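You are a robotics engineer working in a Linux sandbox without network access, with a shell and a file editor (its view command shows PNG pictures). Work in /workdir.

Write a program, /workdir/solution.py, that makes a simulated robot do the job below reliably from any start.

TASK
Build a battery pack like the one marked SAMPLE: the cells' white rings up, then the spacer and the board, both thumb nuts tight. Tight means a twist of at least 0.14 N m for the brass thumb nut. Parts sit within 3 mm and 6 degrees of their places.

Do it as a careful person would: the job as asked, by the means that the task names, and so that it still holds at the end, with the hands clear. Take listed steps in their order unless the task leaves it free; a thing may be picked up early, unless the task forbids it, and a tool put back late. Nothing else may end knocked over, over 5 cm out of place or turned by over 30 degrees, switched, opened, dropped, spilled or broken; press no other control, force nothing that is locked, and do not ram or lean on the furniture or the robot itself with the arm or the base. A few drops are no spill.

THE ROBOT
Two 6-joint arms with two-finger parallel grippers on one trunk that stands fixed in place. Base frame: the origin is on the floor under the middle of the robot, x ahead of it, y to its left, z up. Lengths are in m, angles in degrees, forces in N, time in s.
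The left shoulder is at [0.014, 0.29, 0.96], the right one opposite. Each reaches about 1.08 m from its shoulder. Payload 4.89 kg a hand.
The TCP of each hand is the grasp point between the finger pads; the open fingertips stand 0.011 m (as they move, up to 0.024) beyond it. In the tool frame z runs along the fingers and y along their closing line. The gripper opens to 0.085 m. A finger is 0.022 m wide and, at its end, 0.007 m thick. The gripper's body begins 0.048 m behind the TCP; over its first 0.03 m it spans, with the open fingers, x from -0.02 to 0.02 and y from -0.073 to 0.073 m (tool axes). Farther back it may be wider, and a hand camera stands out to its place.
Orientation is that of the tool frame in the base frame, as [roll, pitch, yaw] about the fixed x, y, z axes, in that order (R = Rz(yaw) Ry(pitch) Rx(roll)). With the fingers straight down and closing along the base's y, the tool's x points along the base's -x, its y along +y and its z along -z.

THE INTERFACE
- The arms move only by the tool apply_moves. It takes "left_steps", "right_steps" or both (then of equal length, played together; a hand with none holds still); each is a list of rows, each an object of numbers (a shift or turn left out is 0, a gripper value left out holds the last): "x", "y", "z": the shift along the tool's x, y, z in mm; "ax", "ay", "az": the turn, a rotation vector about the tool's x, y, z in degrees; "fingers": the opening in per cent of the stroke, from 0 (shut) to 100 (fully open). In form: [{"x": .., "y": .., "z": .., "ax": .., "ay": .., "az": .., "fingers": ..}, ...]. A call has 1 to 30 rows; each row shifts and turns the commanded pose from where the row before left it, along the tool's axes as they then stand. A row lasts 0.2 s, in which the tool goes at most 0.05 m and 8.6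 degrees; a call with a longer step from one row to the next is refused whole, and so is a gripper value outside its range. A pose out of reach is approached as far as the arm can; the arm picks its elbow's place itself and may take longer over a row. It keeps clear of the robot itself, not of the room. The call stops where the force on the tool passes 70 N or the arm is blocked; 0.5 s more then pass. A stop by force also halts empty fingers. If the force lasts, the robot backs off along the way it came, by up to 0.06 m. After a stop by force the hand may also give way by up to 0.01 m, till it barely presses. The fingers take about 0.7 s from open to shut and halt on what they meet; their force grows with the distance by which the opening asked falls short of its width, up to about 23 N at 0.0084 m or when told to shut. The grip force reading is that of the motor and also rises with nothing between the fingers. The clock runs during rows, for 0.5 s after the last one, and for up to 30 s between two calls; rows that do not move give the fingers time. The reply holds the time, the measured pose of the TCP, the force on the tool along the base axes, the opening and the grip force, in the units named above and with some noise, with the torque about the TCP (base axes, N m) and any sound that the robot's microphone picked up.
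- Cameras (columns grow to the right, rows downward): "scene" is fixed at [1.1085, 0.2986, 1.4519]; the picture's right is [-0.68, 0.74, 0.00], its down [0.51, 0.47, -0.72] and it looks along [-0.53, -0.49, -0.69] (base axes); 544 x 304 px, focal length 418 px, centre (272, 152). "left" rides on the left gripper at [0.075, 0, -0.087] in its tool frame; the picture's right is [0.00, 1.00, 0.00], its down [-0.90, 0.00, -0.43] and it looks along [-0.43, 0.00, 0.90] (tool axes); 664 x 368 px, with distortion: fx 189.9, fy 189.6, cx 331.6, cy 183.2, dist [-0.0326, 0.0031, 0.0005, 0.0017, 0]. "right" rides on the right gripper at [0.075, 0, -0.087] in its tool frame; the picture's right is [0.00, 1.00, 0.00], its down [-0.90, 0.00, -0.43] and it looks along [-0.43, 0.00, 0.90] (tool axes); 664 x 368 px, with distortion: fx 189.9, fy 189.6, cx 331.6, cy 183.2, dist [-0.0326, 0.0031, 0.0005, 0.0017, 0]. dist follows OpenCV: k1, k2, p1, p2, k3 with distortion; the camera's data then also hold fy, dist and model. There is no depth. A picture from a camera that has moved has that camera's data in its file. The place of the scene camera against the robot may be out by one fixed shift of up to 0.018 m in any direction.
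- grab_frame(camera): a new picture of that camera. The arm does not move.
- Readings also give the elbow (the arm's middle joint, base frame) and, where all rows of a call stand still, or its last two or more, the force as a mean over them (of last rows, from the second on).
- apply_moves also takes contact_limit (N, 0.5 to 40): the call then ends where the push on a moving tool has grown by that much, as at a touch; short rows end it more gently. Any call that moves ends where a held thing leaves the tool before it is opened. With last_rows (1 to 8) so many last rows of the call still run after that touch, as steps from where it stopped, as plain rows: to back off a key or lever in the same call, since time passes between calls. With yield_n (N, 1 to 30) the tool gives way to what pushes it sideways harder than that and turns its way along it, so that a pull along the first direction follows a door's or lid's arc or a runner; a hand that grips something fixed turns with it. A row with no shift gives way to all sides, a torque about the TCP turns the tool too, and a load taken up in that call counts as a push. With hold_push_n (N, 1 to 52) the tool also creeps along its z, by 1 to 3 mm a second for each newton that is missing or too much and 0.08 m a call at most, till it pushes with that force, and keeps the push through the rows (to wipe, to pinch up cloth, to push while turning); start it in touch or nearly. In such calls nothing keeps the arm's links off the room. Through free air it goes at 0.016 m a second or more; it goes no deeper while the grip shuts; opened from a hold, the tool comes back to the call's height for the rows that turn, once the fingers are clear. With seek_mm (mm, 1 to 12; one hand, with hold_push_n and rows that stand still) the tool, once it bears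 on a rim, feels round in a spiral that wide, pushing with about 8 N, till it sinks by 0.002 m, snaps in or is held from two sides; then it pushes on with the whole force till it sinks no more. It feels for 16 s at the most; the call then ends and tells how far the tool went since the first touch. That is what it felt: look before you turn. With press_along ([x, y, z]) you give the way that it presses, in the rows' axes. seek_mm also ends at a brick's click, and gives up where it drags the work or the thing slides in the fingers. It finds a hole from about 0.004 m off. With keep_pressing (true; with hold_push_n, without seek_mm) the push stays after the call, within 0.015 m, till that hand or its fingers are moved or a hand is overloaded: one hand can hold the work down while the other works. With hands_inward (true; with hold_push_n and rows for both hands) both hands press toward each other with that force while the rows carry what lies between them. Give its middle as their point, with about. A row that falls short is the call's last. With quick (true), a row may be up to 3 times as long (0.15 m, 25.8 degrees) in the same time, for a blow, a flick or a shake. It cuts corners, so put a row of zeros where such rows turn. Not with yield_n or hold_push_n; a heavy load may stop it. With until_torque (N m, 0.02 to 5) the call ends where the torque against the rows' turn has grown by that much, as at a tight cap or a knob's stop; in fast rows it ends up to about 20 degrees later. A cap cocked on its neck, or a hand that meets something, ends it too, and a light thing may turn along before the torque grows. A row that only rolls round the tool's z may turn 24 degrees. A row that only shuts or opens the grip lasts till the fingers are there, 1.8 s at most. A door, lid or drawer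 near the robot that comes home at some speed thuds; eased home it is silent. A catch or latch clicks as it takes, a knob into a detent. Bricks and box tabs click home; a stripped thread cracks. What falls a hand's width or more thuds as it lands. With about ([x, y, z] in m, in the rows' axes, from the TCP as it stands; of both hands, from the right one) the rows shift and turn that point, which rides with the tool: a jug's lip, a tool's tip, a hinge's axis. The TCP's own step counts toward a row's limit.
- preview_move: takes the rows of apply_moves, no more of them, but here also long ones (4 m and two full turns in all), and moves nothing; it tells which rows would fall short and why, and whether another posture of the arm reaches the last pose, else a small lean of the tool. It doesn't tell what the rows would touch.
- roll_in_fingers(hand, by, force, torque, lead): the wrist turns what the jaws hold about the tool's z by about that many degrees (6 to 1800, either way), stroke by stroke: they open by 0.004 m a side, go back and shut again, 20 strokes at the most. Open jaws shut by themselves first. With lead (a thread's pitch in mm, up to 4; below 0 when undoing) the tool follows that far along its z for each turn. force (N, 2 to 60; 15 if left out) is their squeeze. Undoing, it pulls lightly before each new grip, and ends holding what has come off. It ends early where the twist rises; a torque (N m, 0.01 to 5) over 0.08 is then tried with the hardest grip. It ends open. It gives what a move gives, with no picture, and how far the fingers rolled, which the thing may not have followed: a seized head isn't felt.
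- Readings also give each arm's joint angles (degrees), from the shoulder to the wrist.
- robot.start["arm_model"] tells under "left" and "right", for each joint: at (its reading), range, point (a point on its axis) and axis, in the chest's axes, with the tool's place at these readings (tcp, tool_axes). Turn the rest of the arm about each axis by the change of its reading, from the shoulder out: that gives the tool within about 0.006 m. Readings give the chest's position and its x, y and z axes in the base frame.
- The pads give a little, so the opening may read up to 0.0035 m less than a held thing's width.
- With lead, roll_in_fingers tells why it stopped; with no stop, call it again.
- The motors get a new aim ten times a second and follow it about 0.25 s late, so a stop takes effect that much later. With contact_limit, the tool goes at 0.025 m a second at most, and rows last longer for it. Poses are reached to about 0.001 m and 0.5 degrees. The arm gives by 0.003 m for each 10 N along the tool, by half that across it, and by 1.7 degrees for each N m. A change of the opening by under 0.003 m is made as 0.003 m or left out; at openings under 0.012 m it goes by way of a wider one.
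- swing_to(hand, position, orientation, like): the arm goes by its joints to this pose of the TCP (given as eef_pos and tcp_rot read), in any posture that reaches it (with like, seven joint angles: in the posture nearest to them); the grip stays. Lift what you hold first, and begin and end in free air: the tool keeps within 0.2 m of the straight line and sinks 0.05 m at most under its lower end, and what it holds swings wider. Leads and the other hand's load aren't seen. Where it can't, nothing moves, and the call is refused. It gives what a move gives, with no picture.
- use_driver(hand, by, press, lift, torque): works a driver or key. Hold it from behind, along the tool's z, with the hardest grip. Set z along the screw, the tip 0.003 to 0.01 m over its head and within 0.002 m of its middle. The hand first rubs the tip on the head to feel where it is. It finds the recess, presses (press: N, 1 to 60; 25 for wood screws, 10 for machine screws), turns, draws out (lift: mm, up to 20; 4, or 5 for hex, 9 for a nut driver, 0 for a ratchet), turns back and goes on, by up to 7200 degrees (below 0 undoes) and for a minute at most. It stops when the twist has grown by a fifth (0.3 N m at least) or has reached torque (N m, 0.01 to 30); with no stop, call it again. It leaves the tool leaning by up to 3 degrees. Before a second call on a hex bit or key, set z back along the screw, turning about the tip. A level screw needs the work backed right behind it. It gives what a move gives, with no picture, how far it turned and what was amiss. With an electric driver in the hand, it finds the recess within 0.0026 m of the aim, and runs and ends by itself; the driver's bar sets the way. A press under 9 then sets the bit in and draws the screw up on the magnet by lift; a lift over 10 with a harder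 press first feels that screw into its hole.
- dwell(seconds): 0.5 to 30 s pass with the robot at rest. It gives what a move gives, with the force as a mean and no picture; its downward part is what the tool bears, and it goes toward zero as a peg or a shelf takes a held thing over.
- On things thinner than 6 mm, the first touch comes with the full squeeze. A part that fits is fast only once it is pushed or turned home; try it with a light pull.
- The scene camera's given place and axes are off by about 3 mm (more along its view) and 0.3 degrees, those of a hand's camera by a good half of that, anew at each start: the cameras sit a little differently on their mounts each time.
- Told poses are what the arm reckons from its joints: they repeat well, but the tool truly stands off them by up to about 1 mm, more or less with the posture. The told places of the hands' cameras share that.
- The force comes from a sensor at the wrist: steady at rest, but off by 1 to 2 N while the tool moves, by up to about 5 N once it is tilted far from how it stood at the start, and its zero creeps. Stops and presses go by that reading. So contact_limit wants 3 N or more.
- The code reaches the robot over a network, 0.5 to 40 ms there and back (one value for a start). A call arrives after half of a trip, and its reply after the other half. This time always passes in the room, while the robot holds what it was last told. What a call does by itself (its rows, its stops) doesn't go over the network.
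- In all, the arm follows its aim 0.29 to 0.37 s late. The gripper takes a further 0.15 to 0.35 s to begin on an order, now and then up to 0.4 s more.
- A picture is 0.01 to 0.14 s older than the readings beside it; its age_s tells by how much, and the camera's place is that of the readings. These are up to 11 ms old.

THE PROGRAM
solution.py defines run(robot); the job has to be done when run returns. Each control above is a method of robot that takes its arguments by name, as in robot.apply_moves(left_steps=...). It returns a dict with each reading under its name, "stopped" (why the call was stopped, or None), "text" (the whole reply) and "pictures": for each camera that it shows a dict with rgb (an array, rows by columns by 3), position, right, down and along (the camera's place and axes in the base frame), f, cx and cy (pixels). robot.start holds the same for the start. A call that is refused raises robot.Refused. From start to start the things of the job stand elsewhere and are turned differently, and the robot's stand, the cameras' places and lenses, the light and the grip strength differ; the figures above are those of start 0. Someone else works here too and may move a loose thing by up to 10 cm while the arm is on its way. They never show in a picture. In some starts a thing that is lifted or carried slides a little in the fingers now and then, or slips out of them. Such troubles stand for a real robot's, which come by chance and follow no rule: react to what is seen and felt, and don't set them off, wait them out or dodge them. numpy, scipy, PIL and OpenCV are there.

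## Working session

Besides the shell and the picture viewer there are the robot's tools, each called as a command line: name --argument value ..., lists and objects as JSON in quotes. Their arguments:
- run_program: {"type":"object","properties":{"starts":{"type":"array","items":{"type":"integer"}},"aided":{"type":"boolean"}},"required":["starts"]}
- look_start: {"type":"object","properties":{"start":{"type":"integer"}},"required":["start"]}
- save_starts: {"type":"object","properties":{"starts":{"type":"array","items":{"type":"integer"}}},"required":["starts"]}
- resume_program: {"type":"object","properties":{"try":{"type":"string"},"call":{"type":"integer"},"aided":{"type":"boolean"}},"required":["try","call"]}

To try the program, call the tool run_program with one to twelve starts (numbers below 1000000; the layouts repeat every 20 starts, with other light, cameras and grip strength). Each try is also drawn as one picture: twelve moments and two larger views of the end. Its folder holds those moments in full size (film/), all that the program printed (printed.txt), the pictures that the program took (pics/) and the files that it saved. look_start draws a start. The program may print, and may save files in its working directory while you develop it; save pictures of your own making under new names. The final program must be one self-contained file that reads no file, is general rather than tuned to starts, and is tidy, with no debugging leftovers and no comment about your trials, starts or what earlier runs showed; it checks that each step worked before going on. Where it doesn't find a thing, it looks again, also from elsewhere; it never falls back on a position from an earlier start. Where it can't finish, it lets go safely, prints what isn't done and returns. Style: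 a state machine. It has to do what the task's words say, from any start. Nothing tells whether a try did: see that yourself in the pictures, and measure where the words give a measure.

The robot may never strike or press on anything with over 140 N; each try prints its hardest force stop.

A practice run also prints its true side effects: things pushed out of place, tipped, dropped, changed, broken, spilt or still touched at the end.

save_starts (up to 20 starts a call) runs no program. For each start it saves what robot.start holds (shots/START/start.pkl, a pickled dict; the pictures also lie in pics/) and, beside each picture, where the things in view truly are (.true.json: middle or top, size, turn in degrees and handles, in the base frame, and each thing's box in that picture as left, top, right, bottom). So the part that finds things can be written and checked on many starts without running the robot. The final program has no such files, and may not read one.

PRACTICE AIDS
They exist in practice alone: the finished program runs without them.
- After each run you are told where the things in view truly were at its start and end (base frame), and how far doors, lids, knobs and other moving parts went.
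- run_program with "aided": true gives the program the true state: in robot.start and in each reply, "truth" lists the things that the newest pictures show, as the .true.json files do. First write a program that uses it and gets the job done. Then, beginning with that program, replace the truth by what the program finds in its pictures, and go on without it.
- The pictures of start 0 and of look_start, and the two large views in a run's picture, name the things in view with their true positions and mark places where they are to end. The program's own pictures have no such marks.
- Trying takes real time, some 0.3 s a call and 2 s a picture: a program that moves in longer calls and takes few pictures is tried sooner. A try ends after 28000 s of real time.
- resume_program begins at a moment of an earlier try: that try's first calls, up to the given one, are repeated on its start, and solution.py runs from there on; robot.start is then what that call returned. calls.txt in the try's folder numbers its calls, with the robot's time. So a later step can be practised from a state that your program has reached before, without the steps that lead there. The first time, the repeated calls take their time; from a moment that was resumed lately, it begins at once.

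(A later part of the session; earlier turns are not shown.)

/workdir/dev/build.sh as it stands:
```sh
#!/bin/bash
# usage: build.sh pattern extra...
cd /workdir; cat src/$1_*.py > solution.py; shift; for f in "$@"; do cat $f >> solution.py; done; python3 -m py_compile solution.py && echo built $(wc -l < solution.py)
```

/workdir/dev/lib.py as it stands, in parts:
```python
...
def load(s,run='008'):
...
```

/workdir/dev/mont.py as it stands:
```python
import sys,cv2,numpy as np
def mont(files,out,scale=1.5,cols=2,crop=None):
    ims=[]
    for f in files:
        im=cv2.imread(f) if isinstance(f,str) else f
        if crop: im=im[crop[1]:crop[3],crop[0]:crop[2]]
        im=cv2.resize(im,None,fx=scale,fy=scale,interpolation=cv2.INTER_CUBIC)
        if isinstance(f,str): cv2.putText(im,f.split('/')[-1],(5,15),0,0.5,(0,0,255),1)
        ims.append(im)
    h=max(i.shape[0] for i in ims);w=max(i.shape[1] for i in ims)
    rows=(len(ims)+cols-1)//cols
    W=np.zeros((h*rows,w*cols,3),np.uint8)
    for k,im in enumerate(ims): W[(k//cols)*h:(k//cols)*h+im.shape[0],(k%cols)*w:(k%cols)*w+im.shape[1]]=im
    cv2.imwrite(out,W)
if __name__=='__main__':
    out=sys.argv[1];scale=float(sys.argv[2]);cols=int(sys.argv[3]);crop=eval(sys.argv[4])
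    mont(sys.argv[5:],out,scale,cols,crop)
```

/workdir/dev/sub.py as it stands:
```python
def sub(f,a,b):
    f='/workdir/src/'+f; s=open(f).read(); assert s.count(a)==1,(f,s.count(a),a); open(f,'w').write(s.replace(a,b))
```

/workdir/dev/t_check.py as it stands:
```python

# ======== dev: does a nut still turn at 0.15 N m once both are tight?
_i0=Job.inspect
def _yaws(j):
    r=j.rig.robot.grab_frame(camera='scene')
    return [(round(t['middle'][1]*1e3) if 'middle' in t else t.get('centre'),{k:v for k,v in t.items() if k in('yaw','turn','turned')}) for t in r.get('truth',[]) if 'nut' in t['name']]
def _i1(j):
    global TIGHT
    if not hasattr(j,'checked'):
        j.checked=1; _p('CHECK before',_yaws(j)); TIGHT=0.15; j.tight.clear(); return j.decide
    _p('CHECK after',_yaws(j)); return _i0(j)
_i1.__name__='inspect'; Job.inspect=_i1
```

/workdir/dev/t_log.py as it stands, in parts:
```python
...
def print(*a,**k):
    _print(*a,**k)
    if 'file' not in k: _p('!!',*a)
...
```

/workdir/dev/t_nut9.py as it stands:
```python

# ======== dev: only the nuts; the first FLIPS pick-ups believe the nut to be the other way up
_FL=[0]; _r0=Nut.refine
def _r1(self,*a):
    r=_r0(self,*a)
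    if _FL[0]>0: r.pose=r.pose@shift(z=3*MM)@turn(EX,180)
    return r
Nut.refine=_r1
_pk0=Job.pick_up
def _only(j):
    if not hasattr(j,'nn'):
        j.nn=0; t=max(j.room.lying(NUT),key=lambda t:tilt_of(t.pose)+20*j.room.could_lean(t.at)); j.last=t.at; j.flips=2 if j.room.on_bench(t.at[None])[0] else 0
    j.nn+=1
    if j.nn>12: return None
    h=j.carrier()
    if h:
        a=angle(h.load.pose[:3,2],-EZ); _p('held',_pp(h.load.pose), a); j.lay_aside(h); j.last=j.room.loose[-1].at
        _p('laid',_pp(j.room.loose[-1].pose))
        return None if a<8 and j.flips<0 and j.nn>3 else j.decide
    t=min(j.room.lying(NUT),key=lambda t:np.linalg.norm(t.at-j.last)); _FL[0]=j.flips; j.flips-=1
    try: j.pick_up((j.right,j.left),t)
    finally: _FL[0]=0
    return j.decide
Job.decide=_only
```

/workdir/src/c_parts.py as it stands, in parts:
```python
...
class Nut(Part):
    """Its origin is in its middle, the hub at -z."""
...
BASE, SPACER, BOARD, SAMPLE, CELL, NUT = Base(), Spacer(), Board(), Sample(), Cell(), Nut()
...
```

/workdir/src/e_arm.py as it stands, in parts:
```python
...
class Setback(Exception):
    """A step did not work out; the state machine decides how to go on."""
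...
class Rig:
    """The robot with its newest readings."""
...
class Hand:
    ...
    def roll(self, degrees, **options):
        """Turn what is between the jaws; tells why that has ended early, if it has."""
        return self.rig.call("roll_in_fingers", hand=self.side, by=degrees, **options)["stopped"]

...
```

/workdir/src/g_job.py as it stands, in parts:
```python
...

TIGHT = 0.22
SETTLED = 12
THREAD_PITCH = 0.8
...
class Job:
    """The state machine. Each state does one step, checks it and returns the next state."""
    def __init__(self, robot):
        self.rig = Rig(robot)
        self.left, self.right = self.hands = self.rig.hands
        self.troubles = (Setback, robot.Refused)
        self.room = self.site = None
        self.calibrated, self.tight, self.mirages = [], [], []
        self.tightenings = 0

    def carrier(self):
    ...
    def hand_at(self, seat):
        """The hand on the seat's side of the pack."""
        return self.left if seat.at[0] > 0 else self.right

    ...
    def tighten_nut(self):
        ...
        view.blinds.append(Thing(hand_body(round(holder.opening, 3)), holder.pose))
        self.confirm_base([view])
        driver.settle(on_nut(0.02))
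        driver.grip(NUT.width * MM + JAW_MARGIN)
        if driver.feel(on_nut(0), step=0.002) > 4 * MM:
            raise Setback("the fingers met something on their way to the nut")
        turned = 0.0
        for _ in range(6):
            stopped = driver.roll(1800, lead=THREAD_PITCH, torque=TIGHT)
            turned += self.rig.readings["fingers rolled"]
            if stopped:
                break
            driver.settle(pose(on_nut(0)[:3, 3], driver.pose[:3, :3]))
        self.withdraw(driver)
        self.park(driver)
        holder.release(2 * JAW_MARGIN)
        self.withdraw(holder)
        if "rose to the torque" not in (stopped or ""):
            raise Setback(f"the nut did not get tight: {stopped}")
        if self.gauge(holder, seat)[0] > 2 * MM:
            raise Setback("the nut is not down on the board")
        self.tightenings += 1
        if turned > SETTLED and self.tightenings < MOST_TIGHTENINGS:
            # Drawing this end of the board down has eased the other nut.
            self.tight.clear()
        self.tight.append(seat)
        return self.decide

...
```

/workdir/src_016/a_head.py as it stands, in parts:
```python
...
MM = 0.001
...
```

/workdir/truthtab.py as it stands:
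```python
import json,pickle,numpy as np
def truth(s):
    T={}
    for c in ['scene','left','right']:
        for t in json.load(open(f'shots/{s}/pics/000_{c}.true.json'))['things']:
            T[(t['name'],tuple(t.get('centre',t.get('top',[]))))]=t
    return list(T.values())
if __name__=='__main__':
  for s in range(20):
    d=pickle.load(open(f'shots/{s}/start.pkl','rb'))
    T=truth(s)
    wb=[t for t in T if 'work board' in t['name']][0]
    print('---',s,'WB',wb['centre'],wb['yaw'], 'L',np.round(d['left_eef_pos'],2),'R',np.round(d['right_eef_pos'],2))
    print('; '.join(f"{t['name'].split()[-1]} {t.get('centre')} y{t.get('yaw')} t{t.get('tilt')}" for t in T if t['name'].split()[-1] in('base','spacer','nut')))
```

```bash
cd /workdir; cat dev/vw.py dev/o11.py dev/lib.py | head -90
```

```text
# usage: vw.py out scale cols run:view ...
import sys,pickle,cv2,numpy as np
sys.path.insert(0,'/workdir/dev'); from mont import mont
ims=[];C={}
for a in sys.argv[4:]:
    r,ns=a.split(':')
    if r not in C: C={r:pickle.load(open(f'/workdir/runs/{r}/views.pkl','rb'))}
    for n in ns.split(','):
        im=np.ascontiguousarray(C[r]['views'][int(n)]['pic']['rgb'][...,::-1]); cv2.putText(im,f'{r} #{n}',(5,15),0,0.5,(0,0,255),1); ims.append(im)
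mont(ims,sys.argv[1],float(sys.argv[2]),int(sys.argv[3]))
exec(open('/workdir/dev/lib.py').read())
import sys
ims=[]
for a in sys.argv[3:]:
    run,name,ns=a.split(':'); V,F=runviews(run); part={p.name:p for p in (BASE,SPACER,BOARD,CELL,NUT,SAMPLE)}[name]
    for n in map(int,ns.split(',')):
        fs=[f for f in F if f[0]==name and n in f[1]]; f=max(fs,key=lambda f:(len(f[1]),f[2])); print(run,n,[(round(g[2],2),g[3]) for g in fs][-6:],pp(f[4]))
        ims.append(show(V[n],part,f[4],float(sys.argv[1]),size=(400,400)))
mont(ims,'v/a6.png',1,int(sys.argv[2]))
import glob,pickle,sys
exec(''.join(open(f).read() for f in sorted(glob.glob('/workdir/src/[a-d]_*.py'))))
def tool_of(d,h): return pose(d[h+'_eef_pos'],Rotation.from_euler('xyz',d[h+'_tcp_rot'],degrees=True).as_matrix())
def show(view,shape,where,scale=4,reach=1.5,cover=(),size=None):
    pts,uv,n,t,f=find_edges(view,shape,where,reach,cover)
    p=view.project(carry(where,pts))
    im=cv2.resize(np.clip(view.rgb/1.3,0,1)[...,::-1]**0.7*255,None,fx=scale,fy=scale,interpolation=cv2.INTER_CUBIC).clip(0,255).astype(np.uint8)
    for a,b,ok in zip(p,uv,f):
        good=ok and np.linalg.norm(a-b)<0.9
        cv2.circle(im,tuple(((a+.5)*scale).astype(int).tolist()),1,(0,255,0) if good else (0,0,255),-1)
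    if size:
        c=(p.min(0)+p.max(0))/2 if len(p) else view.project(where[:3,3])
        x0=int(np.clip(c[0]*scale-size[0]/2,0,im.shape[1]-size[0]));y0=int(np.clip(c[1]*scale-size[1]/2,0,im.shape[0]-size[1]))
        im=im[y0:y0+size[1],x0:x0+size[0]]
    return im
def pp(m): return f"{np.round(m[:3,3]*1000,2)} rpy {np.round(Rotation.from_matrix(m[:3,:3]).as_euler('xyz',degrees=True),2)}"
sys.path.insert(0,'/workdir/dev'); sys.path.insert(0,'/workdir')
from mont import mont
def load(s,run='008'):
    d=pickle.load(open(f'/workdir/shots/{s}/start.pkl','rb'))
    cams={h:Camera(d['pictures'][h],tool_of(d,h)) for h in('left','right')}
    V={}
    for v in pickle.load(open(f'/workdir/runs/{run}_start{s}/views.pkl','rb')):
        V.setdefault((v['tag'],v['side']),[]).append(View(cams[v['side']],v['pic'],v['opening']))
    import os; os.chdir('/workdir')
    from truthtab import truth
    T={}
    for t in truth(s): T.setdefault(t['name'],[]).append(t)
    return d,cams,V,T
def calib(cams,V,T):
    t=T['protection board'][0]; g=flat([*t['centre'][:2],.758],t['yaw'])
    f=fit(BOARD,V['calR','right'][:1],g,(5,5,3,.2,.2,4),reaches=(8,6,4))
    f=fit(BOARD,V['calR','right'],f.pose,(8,8,8,.2,.2,4),reaches=(10,8,6,4,3,2,1.5,1.5),mount_slack=(5,.3),prior=g)
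    t=T['sample battery pack'][0]; g=flat([*t['centre'][:2],.748],t['yaw'])
    f=fit(SAMPLE,V['calL','left'][:1],g,(5,5,3,.5,.5,4),reaches=(8,6,4))
    f=fit(SAMPLE,V['calL','left'],f.pose,(8,8,8,.5,.5,4),reaches=(10,8,6,4,3,2,1.5,1.5),mount_slack=(5,.3),prior=g)
def runviews(run):
    D=pickle.load(open(f'/workdir/runs/{run}/views.pkl','rb')); out=[]; C={}
    for v in D['views']:
        c=C.setdefault(v['told'].tobytes(),Camera(v['pic'])); c.told_mount,c.mount,c.balance=v['told'],v['mount'],v['balance']
        out.append(View(c,v['pic'],v['tool'] if 'tool' in v else Camera(v['pic']).mount@inv(v['told']),v['opening']))
    return out,D['fits']
```

```bash
cd /workdir; grep -A14 'missed the nut' runs/022_start8/log.txt | cut -c1-200;  grep -A14 'missed the nut' runs/022_start3/log.txt | cut -c1-200; cat runs/022_start3/printed.txt | tail -20
```

```text
!! Setback in fetch_part: the right hand has missed the nut
== recover t=597.4 cpu=44 call=362
== survey t=601.0 cpu=44 call=365
  look #66 left
  look #67 right
  search sample views [66, 67] [([621, 15, 745], 1.0), ([680, 239, 745], 0.95)]
  base True [619.5, 17.3, 747.1] rpy [-0.0, -0.0, 109.7] d [0.1, 0.4, 0.5, -0.0, -0.0, -0.0] share 1.00/211
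  search nut views [66, 67] [([522, 68, 751], 1.0), ([586, -59, 751], 1.0), ([534, -180, 755], 0.67), ([536, -214, 755], 0.64), ([539, -243, 755], 0.6), ([559, 140, 756], 0.53)]
== fetch_part t=612.8 cpu=51 call=373
  look #68 right
  look #69 right
  look #70 right
  search nut views [68, 69, 70] [([586, -57, 751], 0.96)]
  examine nut [584.4, -56.8, 754.4] rpy [0.0, 0.0, 0.0] moved [-1.5, 2.4, 3.8] best [(0.95, 9), (0.94, 9), (0.94, 7), (0.94, 7)]
  feel right left [-0.5, 0.6, 0.2, 0.1, 0.2, 0.3] F [0.2, -0.5, 0.4] 
!! Setback in fetch_part: the right hand has missed the nut
== recover t=622.0 cpu=52 call=410
== survey t=625.6 cpu=52 call=413
  look #78 left
  look #79 right
  search sample views [78, 79] [([774, -28, 744], 1.0), ([830, 183, 744], 0.96)]
  base True [771.8, -26.3, 746.6] rpy [0.0, -0.0, 88.9] d [0.2, -0.2, -0.0, 0.0, -0.0, 0.0] share 1.00/213
  search nut views [78, 79] [([673, 7, 749], 1.0), ([681, 320, 741], 1.0), ([642, -220, 754], 0.71), ([641, -273, 754], 0.71), ([641, -253, 754], 0.66)]
== fetch_part t=637.9 cpu=59 call=421
  look #80 right
  look #81 right
  look #82 right
  search nut views [80, 81, 82] [([675, 6, 749], 1.0)]
  examine nut [672.2, 9.4, 754.5] rpy [0.0, 0.0, 0.0] moved [-1.1, 2.1, 5.2] best [(0.92, 7), (0.92, 6), (0.92, 6), (0.92, 4)]
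  feel right left [-0.3, 0.2, -0.2, 0.2, 0.2, -0.1] F [0.3, -0.7, 0.9] 
Setback in put_back: the nut has left the right hand
Setback in fetch_part: the right hand has missed the nut
Setback in tighten_nut: the nut did not get tight: it turns too hard, or the strokes slip, at about 0.20 N m
The pack is built and both nuts are tight.
```

```bash
cd /workdir; python3 - <<'P'
s=open('dev/t_nut9.py').read()
s=s.replace("_r0=Nut.refine","_r0=Nut.study").replace("Nut.refine=_r1","Nut.study=_r1")
open('dev/t_nut9.py','w').write(s)
P
python3 - <<'P'
import sys; sys.path.insert(0,'/workdir')
import os; os.chdir('/workdir')
from truthtab import truth
for s in range(20):
    print(s,[ [round(x,3) for x in t['centre']] for t in truth(s) if 'nut' in t['name']])
P
dev/build.sh '[a-g]' dev/t_log.py dev/t_nut9.py
```

```text
0 [[0.701, -0.063, 0.754], [0.654, -0.168, 0.754]]
1 [[0.623, 0.032, 0.754], [0.512, 0.178, 0.746]]
2 [[0.606, -0.008, 0.754], [0.616, -0.334, 0.754]]
3 [[0.68, 0.317, 0.746], [0.617, 0.118, 0.746]]
4 [[0.732, 0.122, 0.754], [0.511, 0.008, 0.746]]
5 [[0.567, 0.325, 0.746], [0.458, -0.094, 0.746]]
6 [[0.526, 0.285, 0.746], [0.495, -0.136, 0.754]]
7 [[0.691, 0.223, 0.746], [0.504, 0.011, 0.746]]
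8 [[0.521, 0.07, 0.754], [0.522, 0.016, 0.754]]
9 [[0.576, 0.06, 0.75], [0.588, -0.321, 0.754]]
10 [[0.567, 0.149, 0.754], [0.524, -0.058, 0.748]]
11 [[0.622, 0.096, 0.754], [0.649, 0.031, 0.754]]
12 [[0.738, 0.003, 0.746], [0.455, -0.28, 0.746]]
13 [[0.564, 0.141, 0.754], [0.593, 0.075, 0.754]]
14 [[0.651, 0.044, 0.754], [0.554, -0.034, 0.746]]
15 [[0.657, 0.25, 0.746], [0.558, -0.303, 0.746]]
16 [[0.498, -0.006, 0.754], [0.466, -0.165, 0.746]]
17 [[0.642, 0.031, 0.754], [0.651, -0.221, 0.754]]
18 [[0.435, 0.161, 0.754], [0.417, -0.211, 0.746]]
19 [[0.547, 0.332, 0.754], [0.543, 0.054, 0.754]]
built 1821
```

run_program --starts '[11,17,8,13]' --aided true

```text
start 11: the program ran to its end; ended at 284 s after 166 calls; force stops 0; side effects: none; picture: runs/023_start11/film.png
truly, at the start (base frame, m): pack base middle [0.557, 0.013, 0.79], turned -69.0 degrees; pack cell middle [0.603, 0.287, 0.761], turned 98.0 degrees; pack cell middle [0.61, 0.237, 0.761], turned 98.0 degrees; pack cell middle [0.616, 0.188, 0.761], turned 98.0 degrees; pack cell middle [0.623, 0.138, 0.761], turned 98.0 degrees; cell spacer middle [0.789, -0.053, 0.759], turned -164.0 degrees; protection board middle [0.698, -0.155, 0.762], turned -82.0 degrees; brass thumb nut middle [0.622, 0.096, 0.754], turned 159.0 degrees; brass thumb nut middle [0.649, 0.031, 0.754], turned 118.0 degrees; sample battery pack middle [0.72, 0.241, 0.79], turned -82.0 degrees; pack work board middle [0.673, 0.033, 0.749], turned -82.0 degrees
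truly, at the end (base frame, m): pack base middle [0.557, 0.013, 0.79], turned -69.0 degrees; pack cell middle [0.603, 0.287, 0.761], turned 98.0 degrees; pack cell middle [0.61, 0.237, 0.761], turned 98.0 degrees; pack cell middle [0.616, 0.188, 0.761], turned 98.0 degrees; pack cell middle [0.623, 0.138, 0.761], turned 98.0 degrees; cell spacer middle [0.789, -0.053, 0.759], turned -164.0 degrees; protection board middle [0.698, -0.155, 0.762], turned -82.0 degrees; brass thumb nut middle [0.637, 0.078, 0.754], turned -178.0 degrees; brass thumb nut middle [0.649, 0.031, 0.754], turned 118.0 degrees; pack work board middle [0.673, 0.033, 0.749], turned -82.0 degrees; sample battery pack middle [0.72, 0.241, 0.79], turned -82.0 degrees

start 17: the program ran to its end; ended at 305 s after 181 calls; force stops 0; side effects: none; picture: runs/023_start17/film.png
truly, at the start (base frame, m): pack base middle [0.834, -0.134, 0.789], turned -13.0 degrees; pack cell middle [0.713, 0.132, 0.761], turned 90.0 degrees; pack cell middle [0.714, 0.082, 0.761], turned 90.0 degrees; pack cell middle [0.714, 0.032, 0.761], turned 90.0 degrees; pack cell middle [0.714, -0.018, 0.761], turned 90.0 degrees; cell spacer middle [0.856, -0.248, 0.759], turned 14.0 degrees; protection board middle [0.752, -0.319, 0.762], turned -90.0 degrees; brass thumb nut middle [0.642, 0.031, 0.754], turned 124.0 degrees; brass thumb nut middle [0.651, -0.221, 0.754], turned 171.0 degrees; sample battery pack middle [0.824, 0.072, 0.79], turned -90.0 degrees; pack work board middle [0.751, -0.129, 0.749], turned -90.0 degrees
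truly, at the end (base frame, m): pack base middle [0.834, -0.134, 0.789], turned -13.0 degrees; pack cell middle [0.713, 0.132, 0.761], turned 90.0 degrees; pack cell middle [0.714, 0.082, 0.761], turned 90.0 degrees; pack cell middle [0.714, 0.032, 0.761], turned 90.0 degrees; pack cell middle [0.714, -0.018, 0.761], turned 90.0 degrees; cell spacer middle [0.856, -0.248, 0.759], turned 14.0 degrees; protection board middle [0.752, -0.319, 0.762], turned -90.0 degrees; brass thumb nut middle [0.7, -0.18, 0.754], turned 92.0 degrees; brass thumb nut middle [0.651, -0.221, 0.754], turned 171.0 degrees; pack work board middle [0.751, -0.129, 0.749], turned -90.0 degrees; sample battery pack middle [0.824, 0.072, 0.79], turned -90.0 degrees
Setback in _only: the nut met something on its way down

start 8: the program ran to its end; ended at 323 s after 195 calls; force stops 0; side effects: none; picture: runs/023_start8/film.png
truly, at the start (base frame, m): pack base middle [0.617, 0.022, 0.79], turned -70.0 degrees; pack cell middle [0.561, 0.289, 0.761], turned 95.0 degrees; pack cell middle [0.566, 0.239, 0.761], turned 96.0 degrees; pack cell middle [0.571, 0.189, 0.761], turned 96.0 degrees; pack cell middle [0.575, 0.139, 0.761], turned 95.0 degrees; cell spacer middle [0.708, -0.216, 0.759], turned 97.0 degrees; protection board middle [0.639, -0.157, 0.762], turned -85.0 degrees; brass thumb nut middle [0.521, 0.07, 0.754], turned -111.0 degrees; brass thumb nut middle [0.522, 0.016, 0.754], turned -95.0 degrees; sample battery pack middle [0.676, 0.238, 0.79], turned -85.0 degrees; pack work board middle [0.621, 0.032, 0.749], turned -85.0 degrees
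truly, at the end (base frame, m): pack base middle [0.617, 0.022, 0.79], turned -70.0 degrees; pack cell middle [0.561, 0.289, 0.761], turned 95.0 degrees; pack cell middle [0.566, 0.239, 0.761], turned 95.0 degrees; pack cell middle [0.571, 0.189, 0.761], turned 95.0 degrees; pack cell middle [0.575, 0.139, 0.761], turned 95.0 degrees; cell spacer middle [0.708, -0.216, 0.759], turned 97.0 degrees; protection board middle [0.639, -0.157, 0.762], turned -85.0 degrees; brass thumb nut middle [0.523, 0.073, 0.754], turned -147.0 degrees; brass thumb nut middle [0.522, 0.016, 0.754], turned -95.0 degrees; pack work board middle [0.621, 0.032, 0.749], turned -85.0 degrees; sample battery pack middle [0.676, 0.238, 0.79], turned -85.0 degrees
Setback in _only: no hand can get at the nut
Setback in _only: no hand can get at the nut

start 13: the program ran to its end; ended at 183 s after 112 calls; force stops 0; side effects: none; picture: runs/023_start13/film.png
truly, at the start (base frame, m): pack base middle [0.706, 0.059, 0.788], turned 137.0 degrees; pack cell middle [0.54, 0.328, 0.761], turned 92.0 degrees; pack cell middle [0.542, 0.278, 0.761], turned 92.0 degrees; pack cell middle [0.544, 0.228, 0.761], turned 92.0 degrees; pack cell middle [0.545, 0.178, 0.761], turned 92.0 degrees; cell spacer middle [0.53, -0.069, 0.764], turned 106.0 degrees; protection board middle [0.588, -0.122, 0.762], turned -88.0 degrees; brass thumb nut middle [0.564, 0.141, 0.754], turned -110.0 degrees; brass thumb nut middle [0.593, 0.075, 0.754], turned -11.0 degrees; sample battery pack middle [0.652, 0.27, 0.79], turned -88.0 degrees; pack work board middle [0.583, 0.068, 0.749], turned -88.0 degrees
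truly, at the end (base frame, m): pack base middle [0.706, 0.059, 0.788], turned 137.0 degrees; pack cell middle [0.54, 0.328, 0.761], turned 92.0 degrees; pack cell middle [0.542, 0.278, 0.761], turned 92.0 degrees; pack cell middle [0.544, 0.228, 0.761], turned 92.0 degrees; pack cell middle [0.545, 0.178, 0.761], turned 92.0 degrees; cell spacer middle [0.53, -0.069, 0.764], turned 106.0 degrees; protection board middle [0.588, -0.122, 0.762], turned -88.0 degrees; brass thumb nut middle [0.511, 0.095, 0.754], turned -142.0 degrees; brass thumb nut middle [0.593, 0.075, 0.754], turned -11.0 degrees; pack work board middle [0.583, 0.068, 0.749], turned -88.0 degrees; sample battery pack middle [0.652, 0.27, 0.79], turned -88.0 degrees
```

```bash
cd /workdir; for s in 11 17 8 13; do echo "--- $s"; grep -E '^(!!|held|laid|  examine|  take|==|  look.*held)' runs/023_start$s/log.txt | cut -c1-190; done
```

```text
--- 11
== find_work_board t=0.0 cpu=0 call=0
== survey t=0.0 cpu=2 call=0
== calibrate t=12.1 cpu=16 call=8
  examine nut [621.5, 96.2, 756.8] rpy [180.0, 0.0, 0.0] moved [-1.9, 4.0, -0.7] best [(0.98, 7), (0.98, 6), (0.98, 4), (0.98, 4)]
  take right nut w=0.0211 held [-7.9, 0.0, 19.8] rpy [0.0, -50.2, 0.0] tool [626.7, 87.5, 775.6] rpy [179.6, -50.2, 120.3]
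  look #16 right nut held [-7.7, 0.1, 19.3] rpy [-0.0, -45.2, -0.0] d [-0.3, 0.1, -0.6, -0.0, 5.0, 0.0]
held [-7.7, 0.1, 19.3] rpy [-0.0, -45.2, -0.0] 134.83855523509663
  look #17 right nut held [-8.4, 0.0, 20.2] rpy [0.0, -46.6, 0.0] d [0.2, -0.0, 1.2, 0.0, -1.4, -0.0]
laid [636.0, 78.0, 759.8] rpy [-179.4, 72.3, 97.9]
  examine nut [638.8, 81.7, 757.8] rpy [-25.4, 87.8, -109.6] moved [2.8, 3.7, -2.0] best [(1.0, 23), (1.0, 5), (1.0, 5), (0.98, 22)]
  take right nut w=0.0221 held [-1.9, 0.0, 20.0] rpy [180.0, -38.0, 180.0] tool [640.0, 67.7, 772.1] rpy [180.0, -50.1, 96.2]
  look #21 right nut held [-1.9, 0.0, 20.0] rpy [180.0, -38.0, 180.0] d [0.0, 0.0, 0.0, 0.0, 0.0, 0.0]
held [-1.9, 0.0, 20.0] rpy [180.0, -38.0, 180.0] 37.950638213970215
  look #22 right nut held [-6.1, 1.8, 23.8] rpy [-178.3, -27.4, 180.0] d [5.7, 1.8, -0.4, 1.7, -10.5, 0.2]
laid [637.0, 78.9, 752.4] rpy [0.0, 15.0, -82.3]
  examine nut [634.0, 87.0, 754.6] rpy [180.0, 0.0, 0.0] moved [-3.0, 8.1, 2.2] best [(0.92, 178), (0.91, 178), (0.87, 4), (0.87, 4)]
  take right nut w=0.0211 held [-8.3, 0.0, 21.0] rpy [0.0, -50.2, 0.0] tool [639.5, 77.7, 774.4] rpy [179.6, -50.2, 120.3]
  look #26 right nut held [-6.7, -0.0, 18.7] rpy [0.0, -42.8, -0.0] d [-0.7, -0.0, -2.7, 0.0, 7.4, -0.0]
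held [-6.7, -0.0, 18.7] rpy [0.0, -42.8, -0.0] 137.2352187403717
  look #27 right nut held [-7.0, 0.2, 19.2] rpy [0.0, -41.9, -0.0] d [0.1, 0.2, 0.6, 0.0, 0.9, -0.0]
laid [635.5, 78.1, 761.3] rpy [179.7, 72.1, 97.4]
  examine nut [633.0, 76.9, 758.0] rpy [-3.9, 89.6, -86.1] moved [-2.5, -1.2, -3.3] best [(0.99, 25), (0.98, 7), (0.98, 7), (0.97, 17)]
  take right nut w=0.0221 held [-2.4, 0.0, 19.7] rpy [180.0, -39.8, 180.0] tool [634.5, 63.5, 772.5] rpy [180.0, -49.8, 97.7]
  look #31 right nut held [-3.0, 0.0, 20.3] rpy [-180.0, -40.3, 180.0] d [0.9, 0.0, -0.1, 0.0, 0.4, -0.0]
held [-3.0, 0.0, 20.3] rpy [-180.0, -40.3, 180.0] 40.26726872387608
  look #32 right nut held [-3.0, 0.0, 20.3] rpy [-179.9, -40.5, 180.0] d [-0.0, -0.0, 0.0, 0.0, 0.2, 0.0]
laid [636.4, 78.6, 757.2] rpy [-0.1, 15.0, -82.4]
  examine nut [635.8, 81.9, 754.0] rpy [0.0, 0.0, 0.0] moved [-0.6, 3.3, -3.1] best [(1.0, 174), (0.99, 9), (0.98, 6), (0.98, 6)]
  take right nut w=0.0216 held [-0.2, 0.0, 22.6] rpy [180.0, -0.1, 180.0] tool [635.5, 82.3, 776.7] rpy [179.6, 0.1, -165.3]
  look #36 right nut held [0.0, 0.0, 23.0] rpy [-180.0, 0.0, 180.0] d [-0.2, 0.0, -0.3, 0.0, -0.1, 0.0]
held [0.0, 0.0, 23.0] rpy [-180.0, 0.0, 180.0] 0.015889530483269448
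  look #37 right nut held [0.0, -0.0, 22.9] rpy [-180.0, -0.1, 180.0] d [-0.0, -0.0, 0.1, 0.0, 0.1, -0.0]
laid [636.7, 78.3, 753.5] rpy [-0.3, -0.1, 7.2]
--- 17
== find_work_board t=0.0 cpu=0 call=0
== survey t=0.0 cpu=2 call=0
== calibrate t=12.1 cpu=14 call=8
  examine nut [641.2, 31.4, 757.9] rpy [180.0, 0.0, 0.0] moved [2.7, 1.3, 3.7] best [(0.98, 4), (0.98, 2), (0.98, 2), (0.97, 5)]
  take right nut w=0.0221 held [8.6, 0.0, 20.0] rpy [0.0, 50.3, 0.0] tool [631.3, 30.7, 777.3] rpy [-179.8, 50.3, -179.4]
  look #16 right nut held [8.6, 0.0, 20.0] rpy [0.0, 50.3, 0.0] d [0.0, 0.0, 0.0, 0.0, 0.0, 0.0]
held [8.6, 0.0, 20.0] rpy [0.0, 50.3, 0.0] 129.699828445166
  look #17 right nut held [8.6, 0.2, 21.0] rpy [-0.0, 49.4, 0.0] d [-0.8, 0.2, 0.6, -0.0, -0.9, 0.0]
laid [658.8, -79.0, 760.5] rpy [180.0, -80.0, -179.6]
  examine nut [659.6, -80.7, 758.8] rpy [-179.9, 87.3, -0.9] moved [0.8, -1.7, -1.7] best [(0.89, 87), (0.89, 87), (0.8, 83), (0.59, 93)]
  take right nut w=0.0221 held [1.9, 0.0, 19.9] rpy [180.0, 42.8, 180.0] tool [645.6, -81.0, 773.1] rpy [-179.8, 49.9, 179.1]
  look #21 right nut held [1.7, 0.1, 21.1] rpy [180.0, 41.9, -180.0] d [-0.7, 0.1, -1.0, -0.0, 0.9, 0.0]
held [1.7, 0.1, 21.1] rpy [180.0, 41.9, -180.0] 41.93744845274746
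  look #22 right nut held [4.0, 0.4, 16.9] rpy [179.8, 57.1, 180.0] d [1.1, 0.3, 4.7, -0.2, -15.2, -0.0]
!! Setback in _only: the nut met something on its way down
== recover t=142.7 cpu=23 call=83
== survey t=145.2 cpu=23 call=85
  look #24 right nut held [-0.9, 0.4, 24.7] rpy [179.7, 73.6, 179.8] d [-3.9, 0.1, -8.3, 0.1, -16.5, 0.0]
held [-0.9, 0.4, 24.7] rpy [179.7, 73.6, 179.8] 73.59792676901323
  look #25 right nut held [-0.6, 0.2, 23.8] rpy [179.8, 68.9, 179.8] d [0.8, -0.2, 0.6, 0.0, 4.7, -0.0]
laid [718.9, -198.4, 754.8] rpy [-0.2, -28.9, -89.6]
  examine nut [718.2, -198.4, 755.4] rpy [180.0, 0.0, 0.0] moved [-0.7, 0.0, 0.5] best [(0.97, 174), (0.97, 174), (0.93, 5), (0.92, 6)]
  take right nut w=0.0207 held [8.3, 0.0, 20.1] rpy [0.0, 49.7, 0.0] tool [708.3, -198.7, 774.7] rpy [179.6, 49.7, 180.0]
  look #29 right nut held [9.2, 0.3, 21.7] rpy [-0.0, 51.2, -0.0] d [-0.6, 0.3, 1.7, -0.0, 1.5, 0.0]
held [9.2, 0.3, 21.7] rpy [-0.0, 51.2, -0.0] 128.81122041158676
  look #30 right nut held [6.5, 0.2, 26.4] rpy [-0.3, 48.3, 0.0] d [-5.4, -0.0, 0.9, -0.3, -2.9, -0.0]
laid [698.7, -198.5, 755.1] rpy [-178.8, -79.9, 89.3]
  examine nut [694.0, -200.1, 759.5] rpy [-2.3, 89.0, 92.3] moved [-4.7, -1.6, 4.3] best [(0.85, 89), (0.85, 89), (0.83, 84), (0.72, 92)]
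  take right nut w=0.0221 held [-1.8, 0.0, 19.5] rpy [180.0, -38.8, 180.0] tool [692.9, -186.3, 773.3] rpy [179.9, -50.2, -85.1]
  look #34 right nut held [-4.4, -0.1, 22.5] rpy [-179.3, -39.3, 179.9] d [4.0, -0.1, -0.7, 0.7, 0.6, 0.0]
held [-4.4, -0.1, 22.5] rpy [-179.3, -39.3, 179.9] 39.3543976361386
  look #35 right nut held [-5.1, 0.2, 23.2] rpy [-179.2, -40.4, 179.9] d [1.0, 0.3, -0.1, 0.0, 1.0, -0.0]
laid [699.7, -179.3, 755.5] rpy [-0.1, 15.4, 90.1]
  examine nut [699.7, -184.4, 754.8] rpy [0.0, 0.0, 0.0] moved [0.1, -5.1, -0.7] best [(0.95, 7), (0.95, 6), (0.95, 6), (0.95, 3)]
  take right nut w=0.0221 held [0.1, 0.0, 21.4] rpy [180.0, 0.1, 180.0] tool [699.9, -184.5, 776.2] rpy [179.9, -0.1, -164.8]
  look #39 right nut held [0.0, 0.2, 21.7] rpy [180.0, -1.0, 180.0] d [0.1, 0.2, -0.3, -0.0, 1.1, 0.0]
held [0.0, 0.2, 21.7] rpy [180.0, -1.0, 180.0] 1.0392650403476864
  look #40 right nut held [0.1, 0.2, 21.6] rpy [180.0, -0.5, 180.0] d [-0.0, 0.0, 0.1, 0.0, -0.5, -0.0]
laid [698.9, -179.3, 754.5] rpy [-0.1, -0.1, 0.4]
--- 8
== find_work_board t=0.0 cpu=0 call=0
== survey t=0.0 cpu=2 call=0
== calibrate t=12.2 cpu=15 call=8
  examine nut [520.9, 70.2, 757.6] rpy [180.0, 0.0, 0.0] moved [2.9, 1.8, 7.8] best [(0.97, 10), (0.95, 10), (0.95, 7), (0.95, 7)]
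  take right nut w=0.0213 held [8.3, 0.0, 19.0] rpy [0.0, 49.9, 0.0] tool [511.7, 70.1, 776.1] rpy [179.4, 49.9, 179.7]
  look #16 right nut held [8.3, 0.0, 19.0] rpy [0.0, 49.9, 0.0] d [0.0, 0.0, 0.0, 0.0, 0.0, 0.0]
held [8.3, 0.0, 19.0] rpy [0.0, 49.9, 0.0] 130.09845210382525
  look #17 right nut held [8.3, 0.0, 19.0] rpy [0.0, 49.9, 0.0] d [0.0, 0.0, 0.0, 0.0, 0.0, 0.0]
laid [523.9, 72.7, 760.3] rpy [-179.7, -72.0, 95.4]
  examine nut [527.7, 70.0, 758.9] rpy [-5.1, 89.9, 95.1] moved [3.7, -2.7, -1.4] best [(0.72, 90), (0.71, 90), (0.71, 90), (0.65, 84)]
  take right nut w=0.022 held [2.0, 0.0, 19.3] rpy [180.0, 50.3, 180.0] tool [525.4, 80.5, 775.0] rpy [-179.7, 39.6, 100.8]
  look #21 right nut held [0.9, -0.2, 21.3] rpy [-179.8, 44.4, -180.0] d [-0.8, -0.2, -2.2, 0.1, 5.8, -0.0]
held [0.9, -0.2, 21.3] rpy [-179.8, 44.4, -180.0] 44.43757579291163
  look #22 right nut held [1.4, -0.3, 21.3] rpy [-179.9, 40.0, 180.0] d [-0.4, -0.1, 0.3, 0.0, 4.4, -0.0]
laid [524.7, 73.2, 756.0] rpy [0.1, -13.6, -84.2]
!! Setback in _only: no hand can get at the nut
== recover t=153.7 cpu=24 call=90
== survey t=156.3 cpu=24 call=93
  examine nut [525.3, 69.5, 754.3] rpy [180.0, 0.0, 0.0] moved [-0.8, 1.3, 4.5] best [(0.93, 174), (0.92, 174), (0.88, 5), (0.88, 5)]
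  take right nut w=0.0213 held [8.2, 0.0, 19.7] rpy [0.0, 50.2, 0.0] tool [515.4, 70.2, 773.2] rpy [-179.7, 50.2, -179.4]
  look #28 right nut held [9.0, -0.5, 18.0] rpy [-0.1, 49.6, 0.0] d [1.8, -0.5, -0.5, -0.1, -0.6, -0.0]
held [9.0, -0.5, 18.0] rpy [-0.1, 49.6, 0.0] 130.43659044836556
  look #29 right nut held [5.6, -0.1, 23.8] rpy [-1.1, 50.7, -0.0] d [-6.6, 0.3, 1.2, -1.0, 1.1, 0.0]
laid [524.5, 72.7, 755.1] rpy [179.5, -72.5, 95.9]
  examine nut [521.8, 69.9, 758.9] rpy [-4.1, 89.4, 94.1] moved [-2.7, -2.9, 3.8] best [(0.76, 89), (0.74, 90), (0.69, 83), (0.59, 93)]
  take right nut w=0.022 held [-1.9, 0.0, 21.0] rpy [180.0, -49.3, 180.0] tool [520.0, 81.8, 776.1] rpy [-179.9, -40.1, -81.6]
  look #33 right nut held [-4.8, 0.1, 24.5] rpy [179.5, -51.8, -180.0] d [4.6, 0.1, -0.1, -0.5, 2.5, 0.0]
held [-4.8, 0.1, 24.5] rpy [179.5, -51.8, -180.0] 51.774312731314694
  look #34 right nut held [-7.1, -0.2, 27.3] rpy [179.1, -51.8, -180.0] d [3.6, -0.3, 0.0, -0.4, 0.0, 0.0]
laid [524.2, 74.0, 756.5] rpy [-0.2, 15.0, 95.5]
!! Setback in _only: no hand can get at the nut
== recover t=264.1 cpu=43 call=157
== survey t=266.8 cpu=43 call=160
  examine nut [525.3, 65.6, 754.3] rpy [0.0, 0.0, 0.0] moved [-0.7, 2.4, 4.5] best [(0.97, 6), (0.97, 6), (0.96, 8), (0.96, 7)]
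  take right nut w=0.0217 held [0.2, 0.0, 21.9] rpy [180.0, -0.2, 180.0] tool [525.5, 65.3, 776.2] rpy [-179.7, 0.2, -164.6]
  look #40 right nut held [0.0, -0.1, 21.9] rpy [180.0, 1.5, -180.0] d [0.1, -0.1, -0.0, -0.0, -1.7, -0.0]
held [0.0, -0.1, 21.9] rpy [180.0, 1.5, -180.0] 1.4729427806200819
  look #41 right nut held [-0.1, -0.2, 22.1] rpy [180.0, 1.1, -180.0] d [0.1, -0.0, -0.2, 0.0, 0.3, 0.0]
laid [524.1, 72.8, 754.0] rpy [-0.0, -0.0, 5.5]
--- 13
== find_work_board t=0.0 cpu=0 call=0
== survey t=0.0 cpu=2 call=0
== calibrate t=11.6 cpu=14 call=8
  examine nut [563.7, 141.6, 757.3] rpy [180.0, 0.0, 0.0] moved [-0.6, 0.7, 5.2] best [(0.99, 2), (0.98, 3), (0.97, 5), (0.97, 3)]
  take right nut w=0.022 held [8.8, 0.0, 19.4] rpy [0.0, 49.6, 0.0] tool [563.4, 132.5, 776.6] rpy [179.6, 49.6, -89.9]
  look #16 right nut held [8.8, 0.0, 19.4] rpy [0.0, 49.6, 0.0] d [0.0, 0.0, 0.0, 0.0, 0.0, 0.0]
held [8.8, 0.0, 19.4] rpy [0.0, 49.6, 0.0] 130.39931084462484
  look #17 right nut held [9.6, -0.1, 20.1] rpy [0.0, 56.4, -0.0] d [0.0, -0.1, 1.0, 0.0, 6.8, -0.0]
laid [551.5, 115.4, 759.9] rpy [-179.6, -74.0, -88.7]
  examine nut [552.5, 103.2, 756.3] rpy [180.0, 0.0, 0.0] moved [1.0, -12.2, -3.5] best [(0.94, 7), (0.94, 5), (0.94, 5), (0.94, 3)]
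  take right nut w=0.0216 held [9.4, 0.0, 19.6] rpy [0.0, 50.0, 0.0] tool [544.4, 99.3, 776.1] rpy [-180.0, 50.0, -150.0]
  look #21 right nut held [9.4, 0.0, 19.6] rpy [0.0, 50.0, 0.0] d [0.0, 0.0, 0.0, 0.0, 0.0, 0.0]
held [9.4, 0.0, 19.6] rpy [0.0, 50.0, 0.0] 130.0
  look #22 right nut held [8.6, -0.2, 20.4] rpy [-0.1, 55.8, 0.0] d [-1.2, -0.2, -0.0, -0.1, 5.8, 0.0]
laid [531.4, 95.8, 759.1] rpy [179.9, -73.3, -178.2]
  examine nut [518.8, 93.0, 753.8] rpy [0.0, 0.0, 0.0] moved [-12.6, -2.8, -5.3] best [(0.93, 5), (0.93, 5), (0.93, 4), (0.93, 4)]
  take right nut w=0.0208 held [0.7, 0.0, 22.2] rpy [180.0, -0.2, 180.0] tool [519.6, 92.6, 776.0] rpy [-179.7, 0.2, -165.0]
  look #26 right nut held [0.5, -0.1, 22.3] rpy [-180.0, -0.7, 180.0] d [0.3, -0.1, -0.1, 0.0, 0.5, -0.0]
held [0.5, -0.1, 22.3] rpy [-180.0, -0.7, 180.0] 0.6879489736582833
  look #27 right nut held [0.5, -0.1, 22.1] rpy [-180.0, -0.3, 180.0] d [-0.1, 0.1, 0.2, 0.0, -0.4, 0.0]
laid [510.9, 95.3, 753.6] rpy [0.2, -0.5, 2.1]
```

```bash
cd /workdir; grep -h '^  roll' runs/0*/log.txt | sed 's/ rolled.*//' | sort | uniq -c; grep -E '^  roll|^== tighten|^!!' runs/022_start3/log.txt | cut -c1-170; grep -l 'too hard' runs/*/log.txt; for s in 0 1 2 3 4 5 6 7 8; do python3 - $s <<'P'
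import pickle,sys
d=pickle.load(open(f'/workdir/shots/{sys.argv[1]}/start.pkl','rb'))
if sys.argv[1]=='0': print([k for k in d.keys()])
P
done; ls runs/022_start3; grep -n roll runs/022_start3/calls.txt | head -5
```

```text
     48   roll None
      1   roll it turns too hard, or the strokes slip, at about 0.20 N m
     45   roll the twist at the wrist rose to the torque asked for
!! Setback in put_back: the nut has left the right hand
!! Setback in fetch_part: the right hand has missed the nut
== tighten_nut t=747.7 cpu=66 call=501
  roll None rolled 1030.0 strokes 7 pos [0.7706, -0.0885, 0.8496] F [0.0, -1.3, -0.4] [0.8, -0.2, 0.4]
  roll None rolled 900.0 strokes 6 pos [0.7708, -0.0897, 0.8491] F [-0.2, -1.5, -1.0] [0.8, -0.2, 1.1]
  roll the twist at the wrist rose to the torque asked for rolled 209.0 strokes 4 pos [0.7704, -0.0925, 0.8495] F [0.2, 1.3, -0.4] [0.4, -0.5, 0.3]
== tighten_nut t=951.4 cpu=68 call=540
  roll None rolled 1070.0 strokes 7 pos [0.774, 0.0312, 0.8468] F [0.3, 1.0, 0.0] [0.4, -0.7, 1.1]
  roll None rolled 900.0 strokes 6 pos [0.7745, 0.0314, 0.8475] F [-0.2, 0.7, 0.7] [0.3, -1.4, 1.0]
  roll it turns too hard, or the strokes slip, at about 0.20 N m rolled 233.0 strokes 4 pos [0.7747, 0.0312, 0.8491] F [0.2, 0.1, 0.6] [1.2, -1.4, 0.5]
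!! Setback in tighten_nut: the nut did not get tight: it turns too hard, or the strokes slip, at about 0.20 N m
== tighten_nut t=1170.0 cpu=71 call=581
  roll the twist at the wrist rose to the torque asked for rolled 16.0 strokes 2 pos [0.7756, 0.0306, 0.8495] F [0.3, 0.2, 1.1] [1.7, -1.2, 1.0]
== tighten_nut t=1217.7 cpu=72 call=601
  roll the twist at the wrist rose to the torque asked for rolled 142.0 strokes 4 pos [0.7756, -0.0936, 0.8496] F [-0.3, -1.7, -0.9] [0.7, -0.7, 0.6]
== tighten_nut t=1287.4 cpu=73 call=627
  roll the twist at the wrist rose to the torque asked for rolled 20.0 strokes 2 pos [0.7767, 0.0308, 0.8494] F [0.7, 0.5, 0.3] [1.2, -1.7, 0.9]
== tighten_nut t=1340.5 cpu=74 call=652
  roll the twist at the wrist rose to the torque asked for rolled 1.0 strokes 2 pos [0.777, -0.0934, 0.8506] F [-0.7, -2.2, -0.7] [-0.1, 0.1, 0.5]
== tighten_nut t=1394.5 cpu=76 call=677
  roll the twist at the wrist rose to the torque asked for rolled 1.0 strokes 2 pos [0.7786, -0.0934, 0.8502] F [0.5, -1.8, -1.2] [0.3, -0.2, 0.4]
== tighten_nut t=1440.6 cpu=77 call=700
  roll the twist at the wrist rose to the torque asked for rolled 1.0 strokes 2 pos [0.7791, 0.031, 0.8482] F [0.2, 0.3, 0.1] [1.1, -0.9, 0.5]
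!! The pack is built and both nuts are tight.
runs/022_start3/log.txt
['stopped', 'text', 'time_s', 'left_eef_pos', 'left_tcp_rot', 'left_ft_force', 'left_wrist_torque', 'left_grip_width', 'left_grip_force', 'left_joint angles', 'left_elbow', 'right_eef_pos', 'right_tcp_rot', 'right_ft_force', 'right_wrist_torque', 'right_grip_width', 'right_grip_force', 'right_joint angles', 'right_elbow', 'chest position', 'chest axes', 'pictures', 'arm_model']
calls.txt
film
film.png
log.txt
pics
printed.txt
solution.py
views.pkl
522:522 835.1 s roll_in_fingers
529:529 902.2 s roll_in_fingers
536:536 940.7 s roll_in_fingers
559:559 1044.6 s roll_in_fingers
562:562 1107.3 s roll_in_fingers
```

```bash
cd /workdir; cat dev/t_noroll.py; cat dev/sub.py; nproc
```

```text
# ======== dev: skip the thread turning
_FAKE=[]; _c0=Rig.call; _g0=Job.gauge
def _c1(rig,c,**k):
    if c!='roll_in_fingers': return _c0(rig,c,**k)
    _FAKE.append(k['hand']); return {'stopped':'rose to the torque'}
def _g1(j,h,*seats): return [x-(4*MM if s.shape is NUT and j.hand_at(s).side in _FAKE else 0) for x,s in zip(_g0(j,h,*seats),seats)]
Rig.call=_c1; Job.gauge=_g1
def sub(f,a,b):
    f='/workdir/src/'+f; s=open(f).read(); assert s.count(a)==1,(f,s.count(a),a); open(f,'w').write(s.replace(a,b))
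2
```

```bash
cd /workdir; cp -r src src_023; python3 - <<'P'
exec(open('dev/sub.py').read())
sub('g_job.py','TIGHT = 0.22\n','TORQUE, LEAST_TORQUE = 0.22, 0.17\n')
sub('g_job.py','        self.tightenings = 0\n','        self.tightenings, self.torque = 0, TORQUE\n')
sub('g_job.py','''            stopped = driver.roll(1800, lead=THREAD_PITCH, torque=TIGHT)
''','''            stopped = driver.roll(1800, lead=THREAD_PITCH, torque=self.torque) or ""
''')
sub('g_job.py','''        if "rose to the torque" not in (stopped or ""):
            raise Setback(f"the nut did not get tight: {stopped}")
''','''        if "slip" in stopped:
            self.torque = max(0.92 * self.torque, LEAST_TORQUE)
        if "rose to the torque" not in stopped:
            raise Setback(f"the nut did not get tight: {stopped or 'it turns freely'}")
''')
P
cat > dev/t_noroll.py <<'P'

# ======== dev: skip the thread turning
_FAKE=[]; _c0=Rig.call; _g0=Job.gauge
def _c1(rig,c,**k):
    if c!='roll_in_fingers': return _c0(rig,c,**k)
    _FAKE.append(k['hand']); rig.readings=dict(rig.readings,**{'fingers rolled':0.0}); return {'stopped':'rose to the torque'}
def _g1(j,h,*seats): return [x-(4*MM if s.shape is NUT and j.hand_at(s).side in _FAKE else 0) for x,s in zip(_g0(j,h,*seats),seats)]
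Rig.call=_c1; Job.gauge=_g1
P
sed -i 's/    global TIGHT\n//; s/TIGHT=0.15/j.torque=0.15/; /global TIGHT/d' dev/t_check.py
dev/build.sh '[a-g]' dev/t_log.py dev/t_noroll.py
```

```text
built 1807
```

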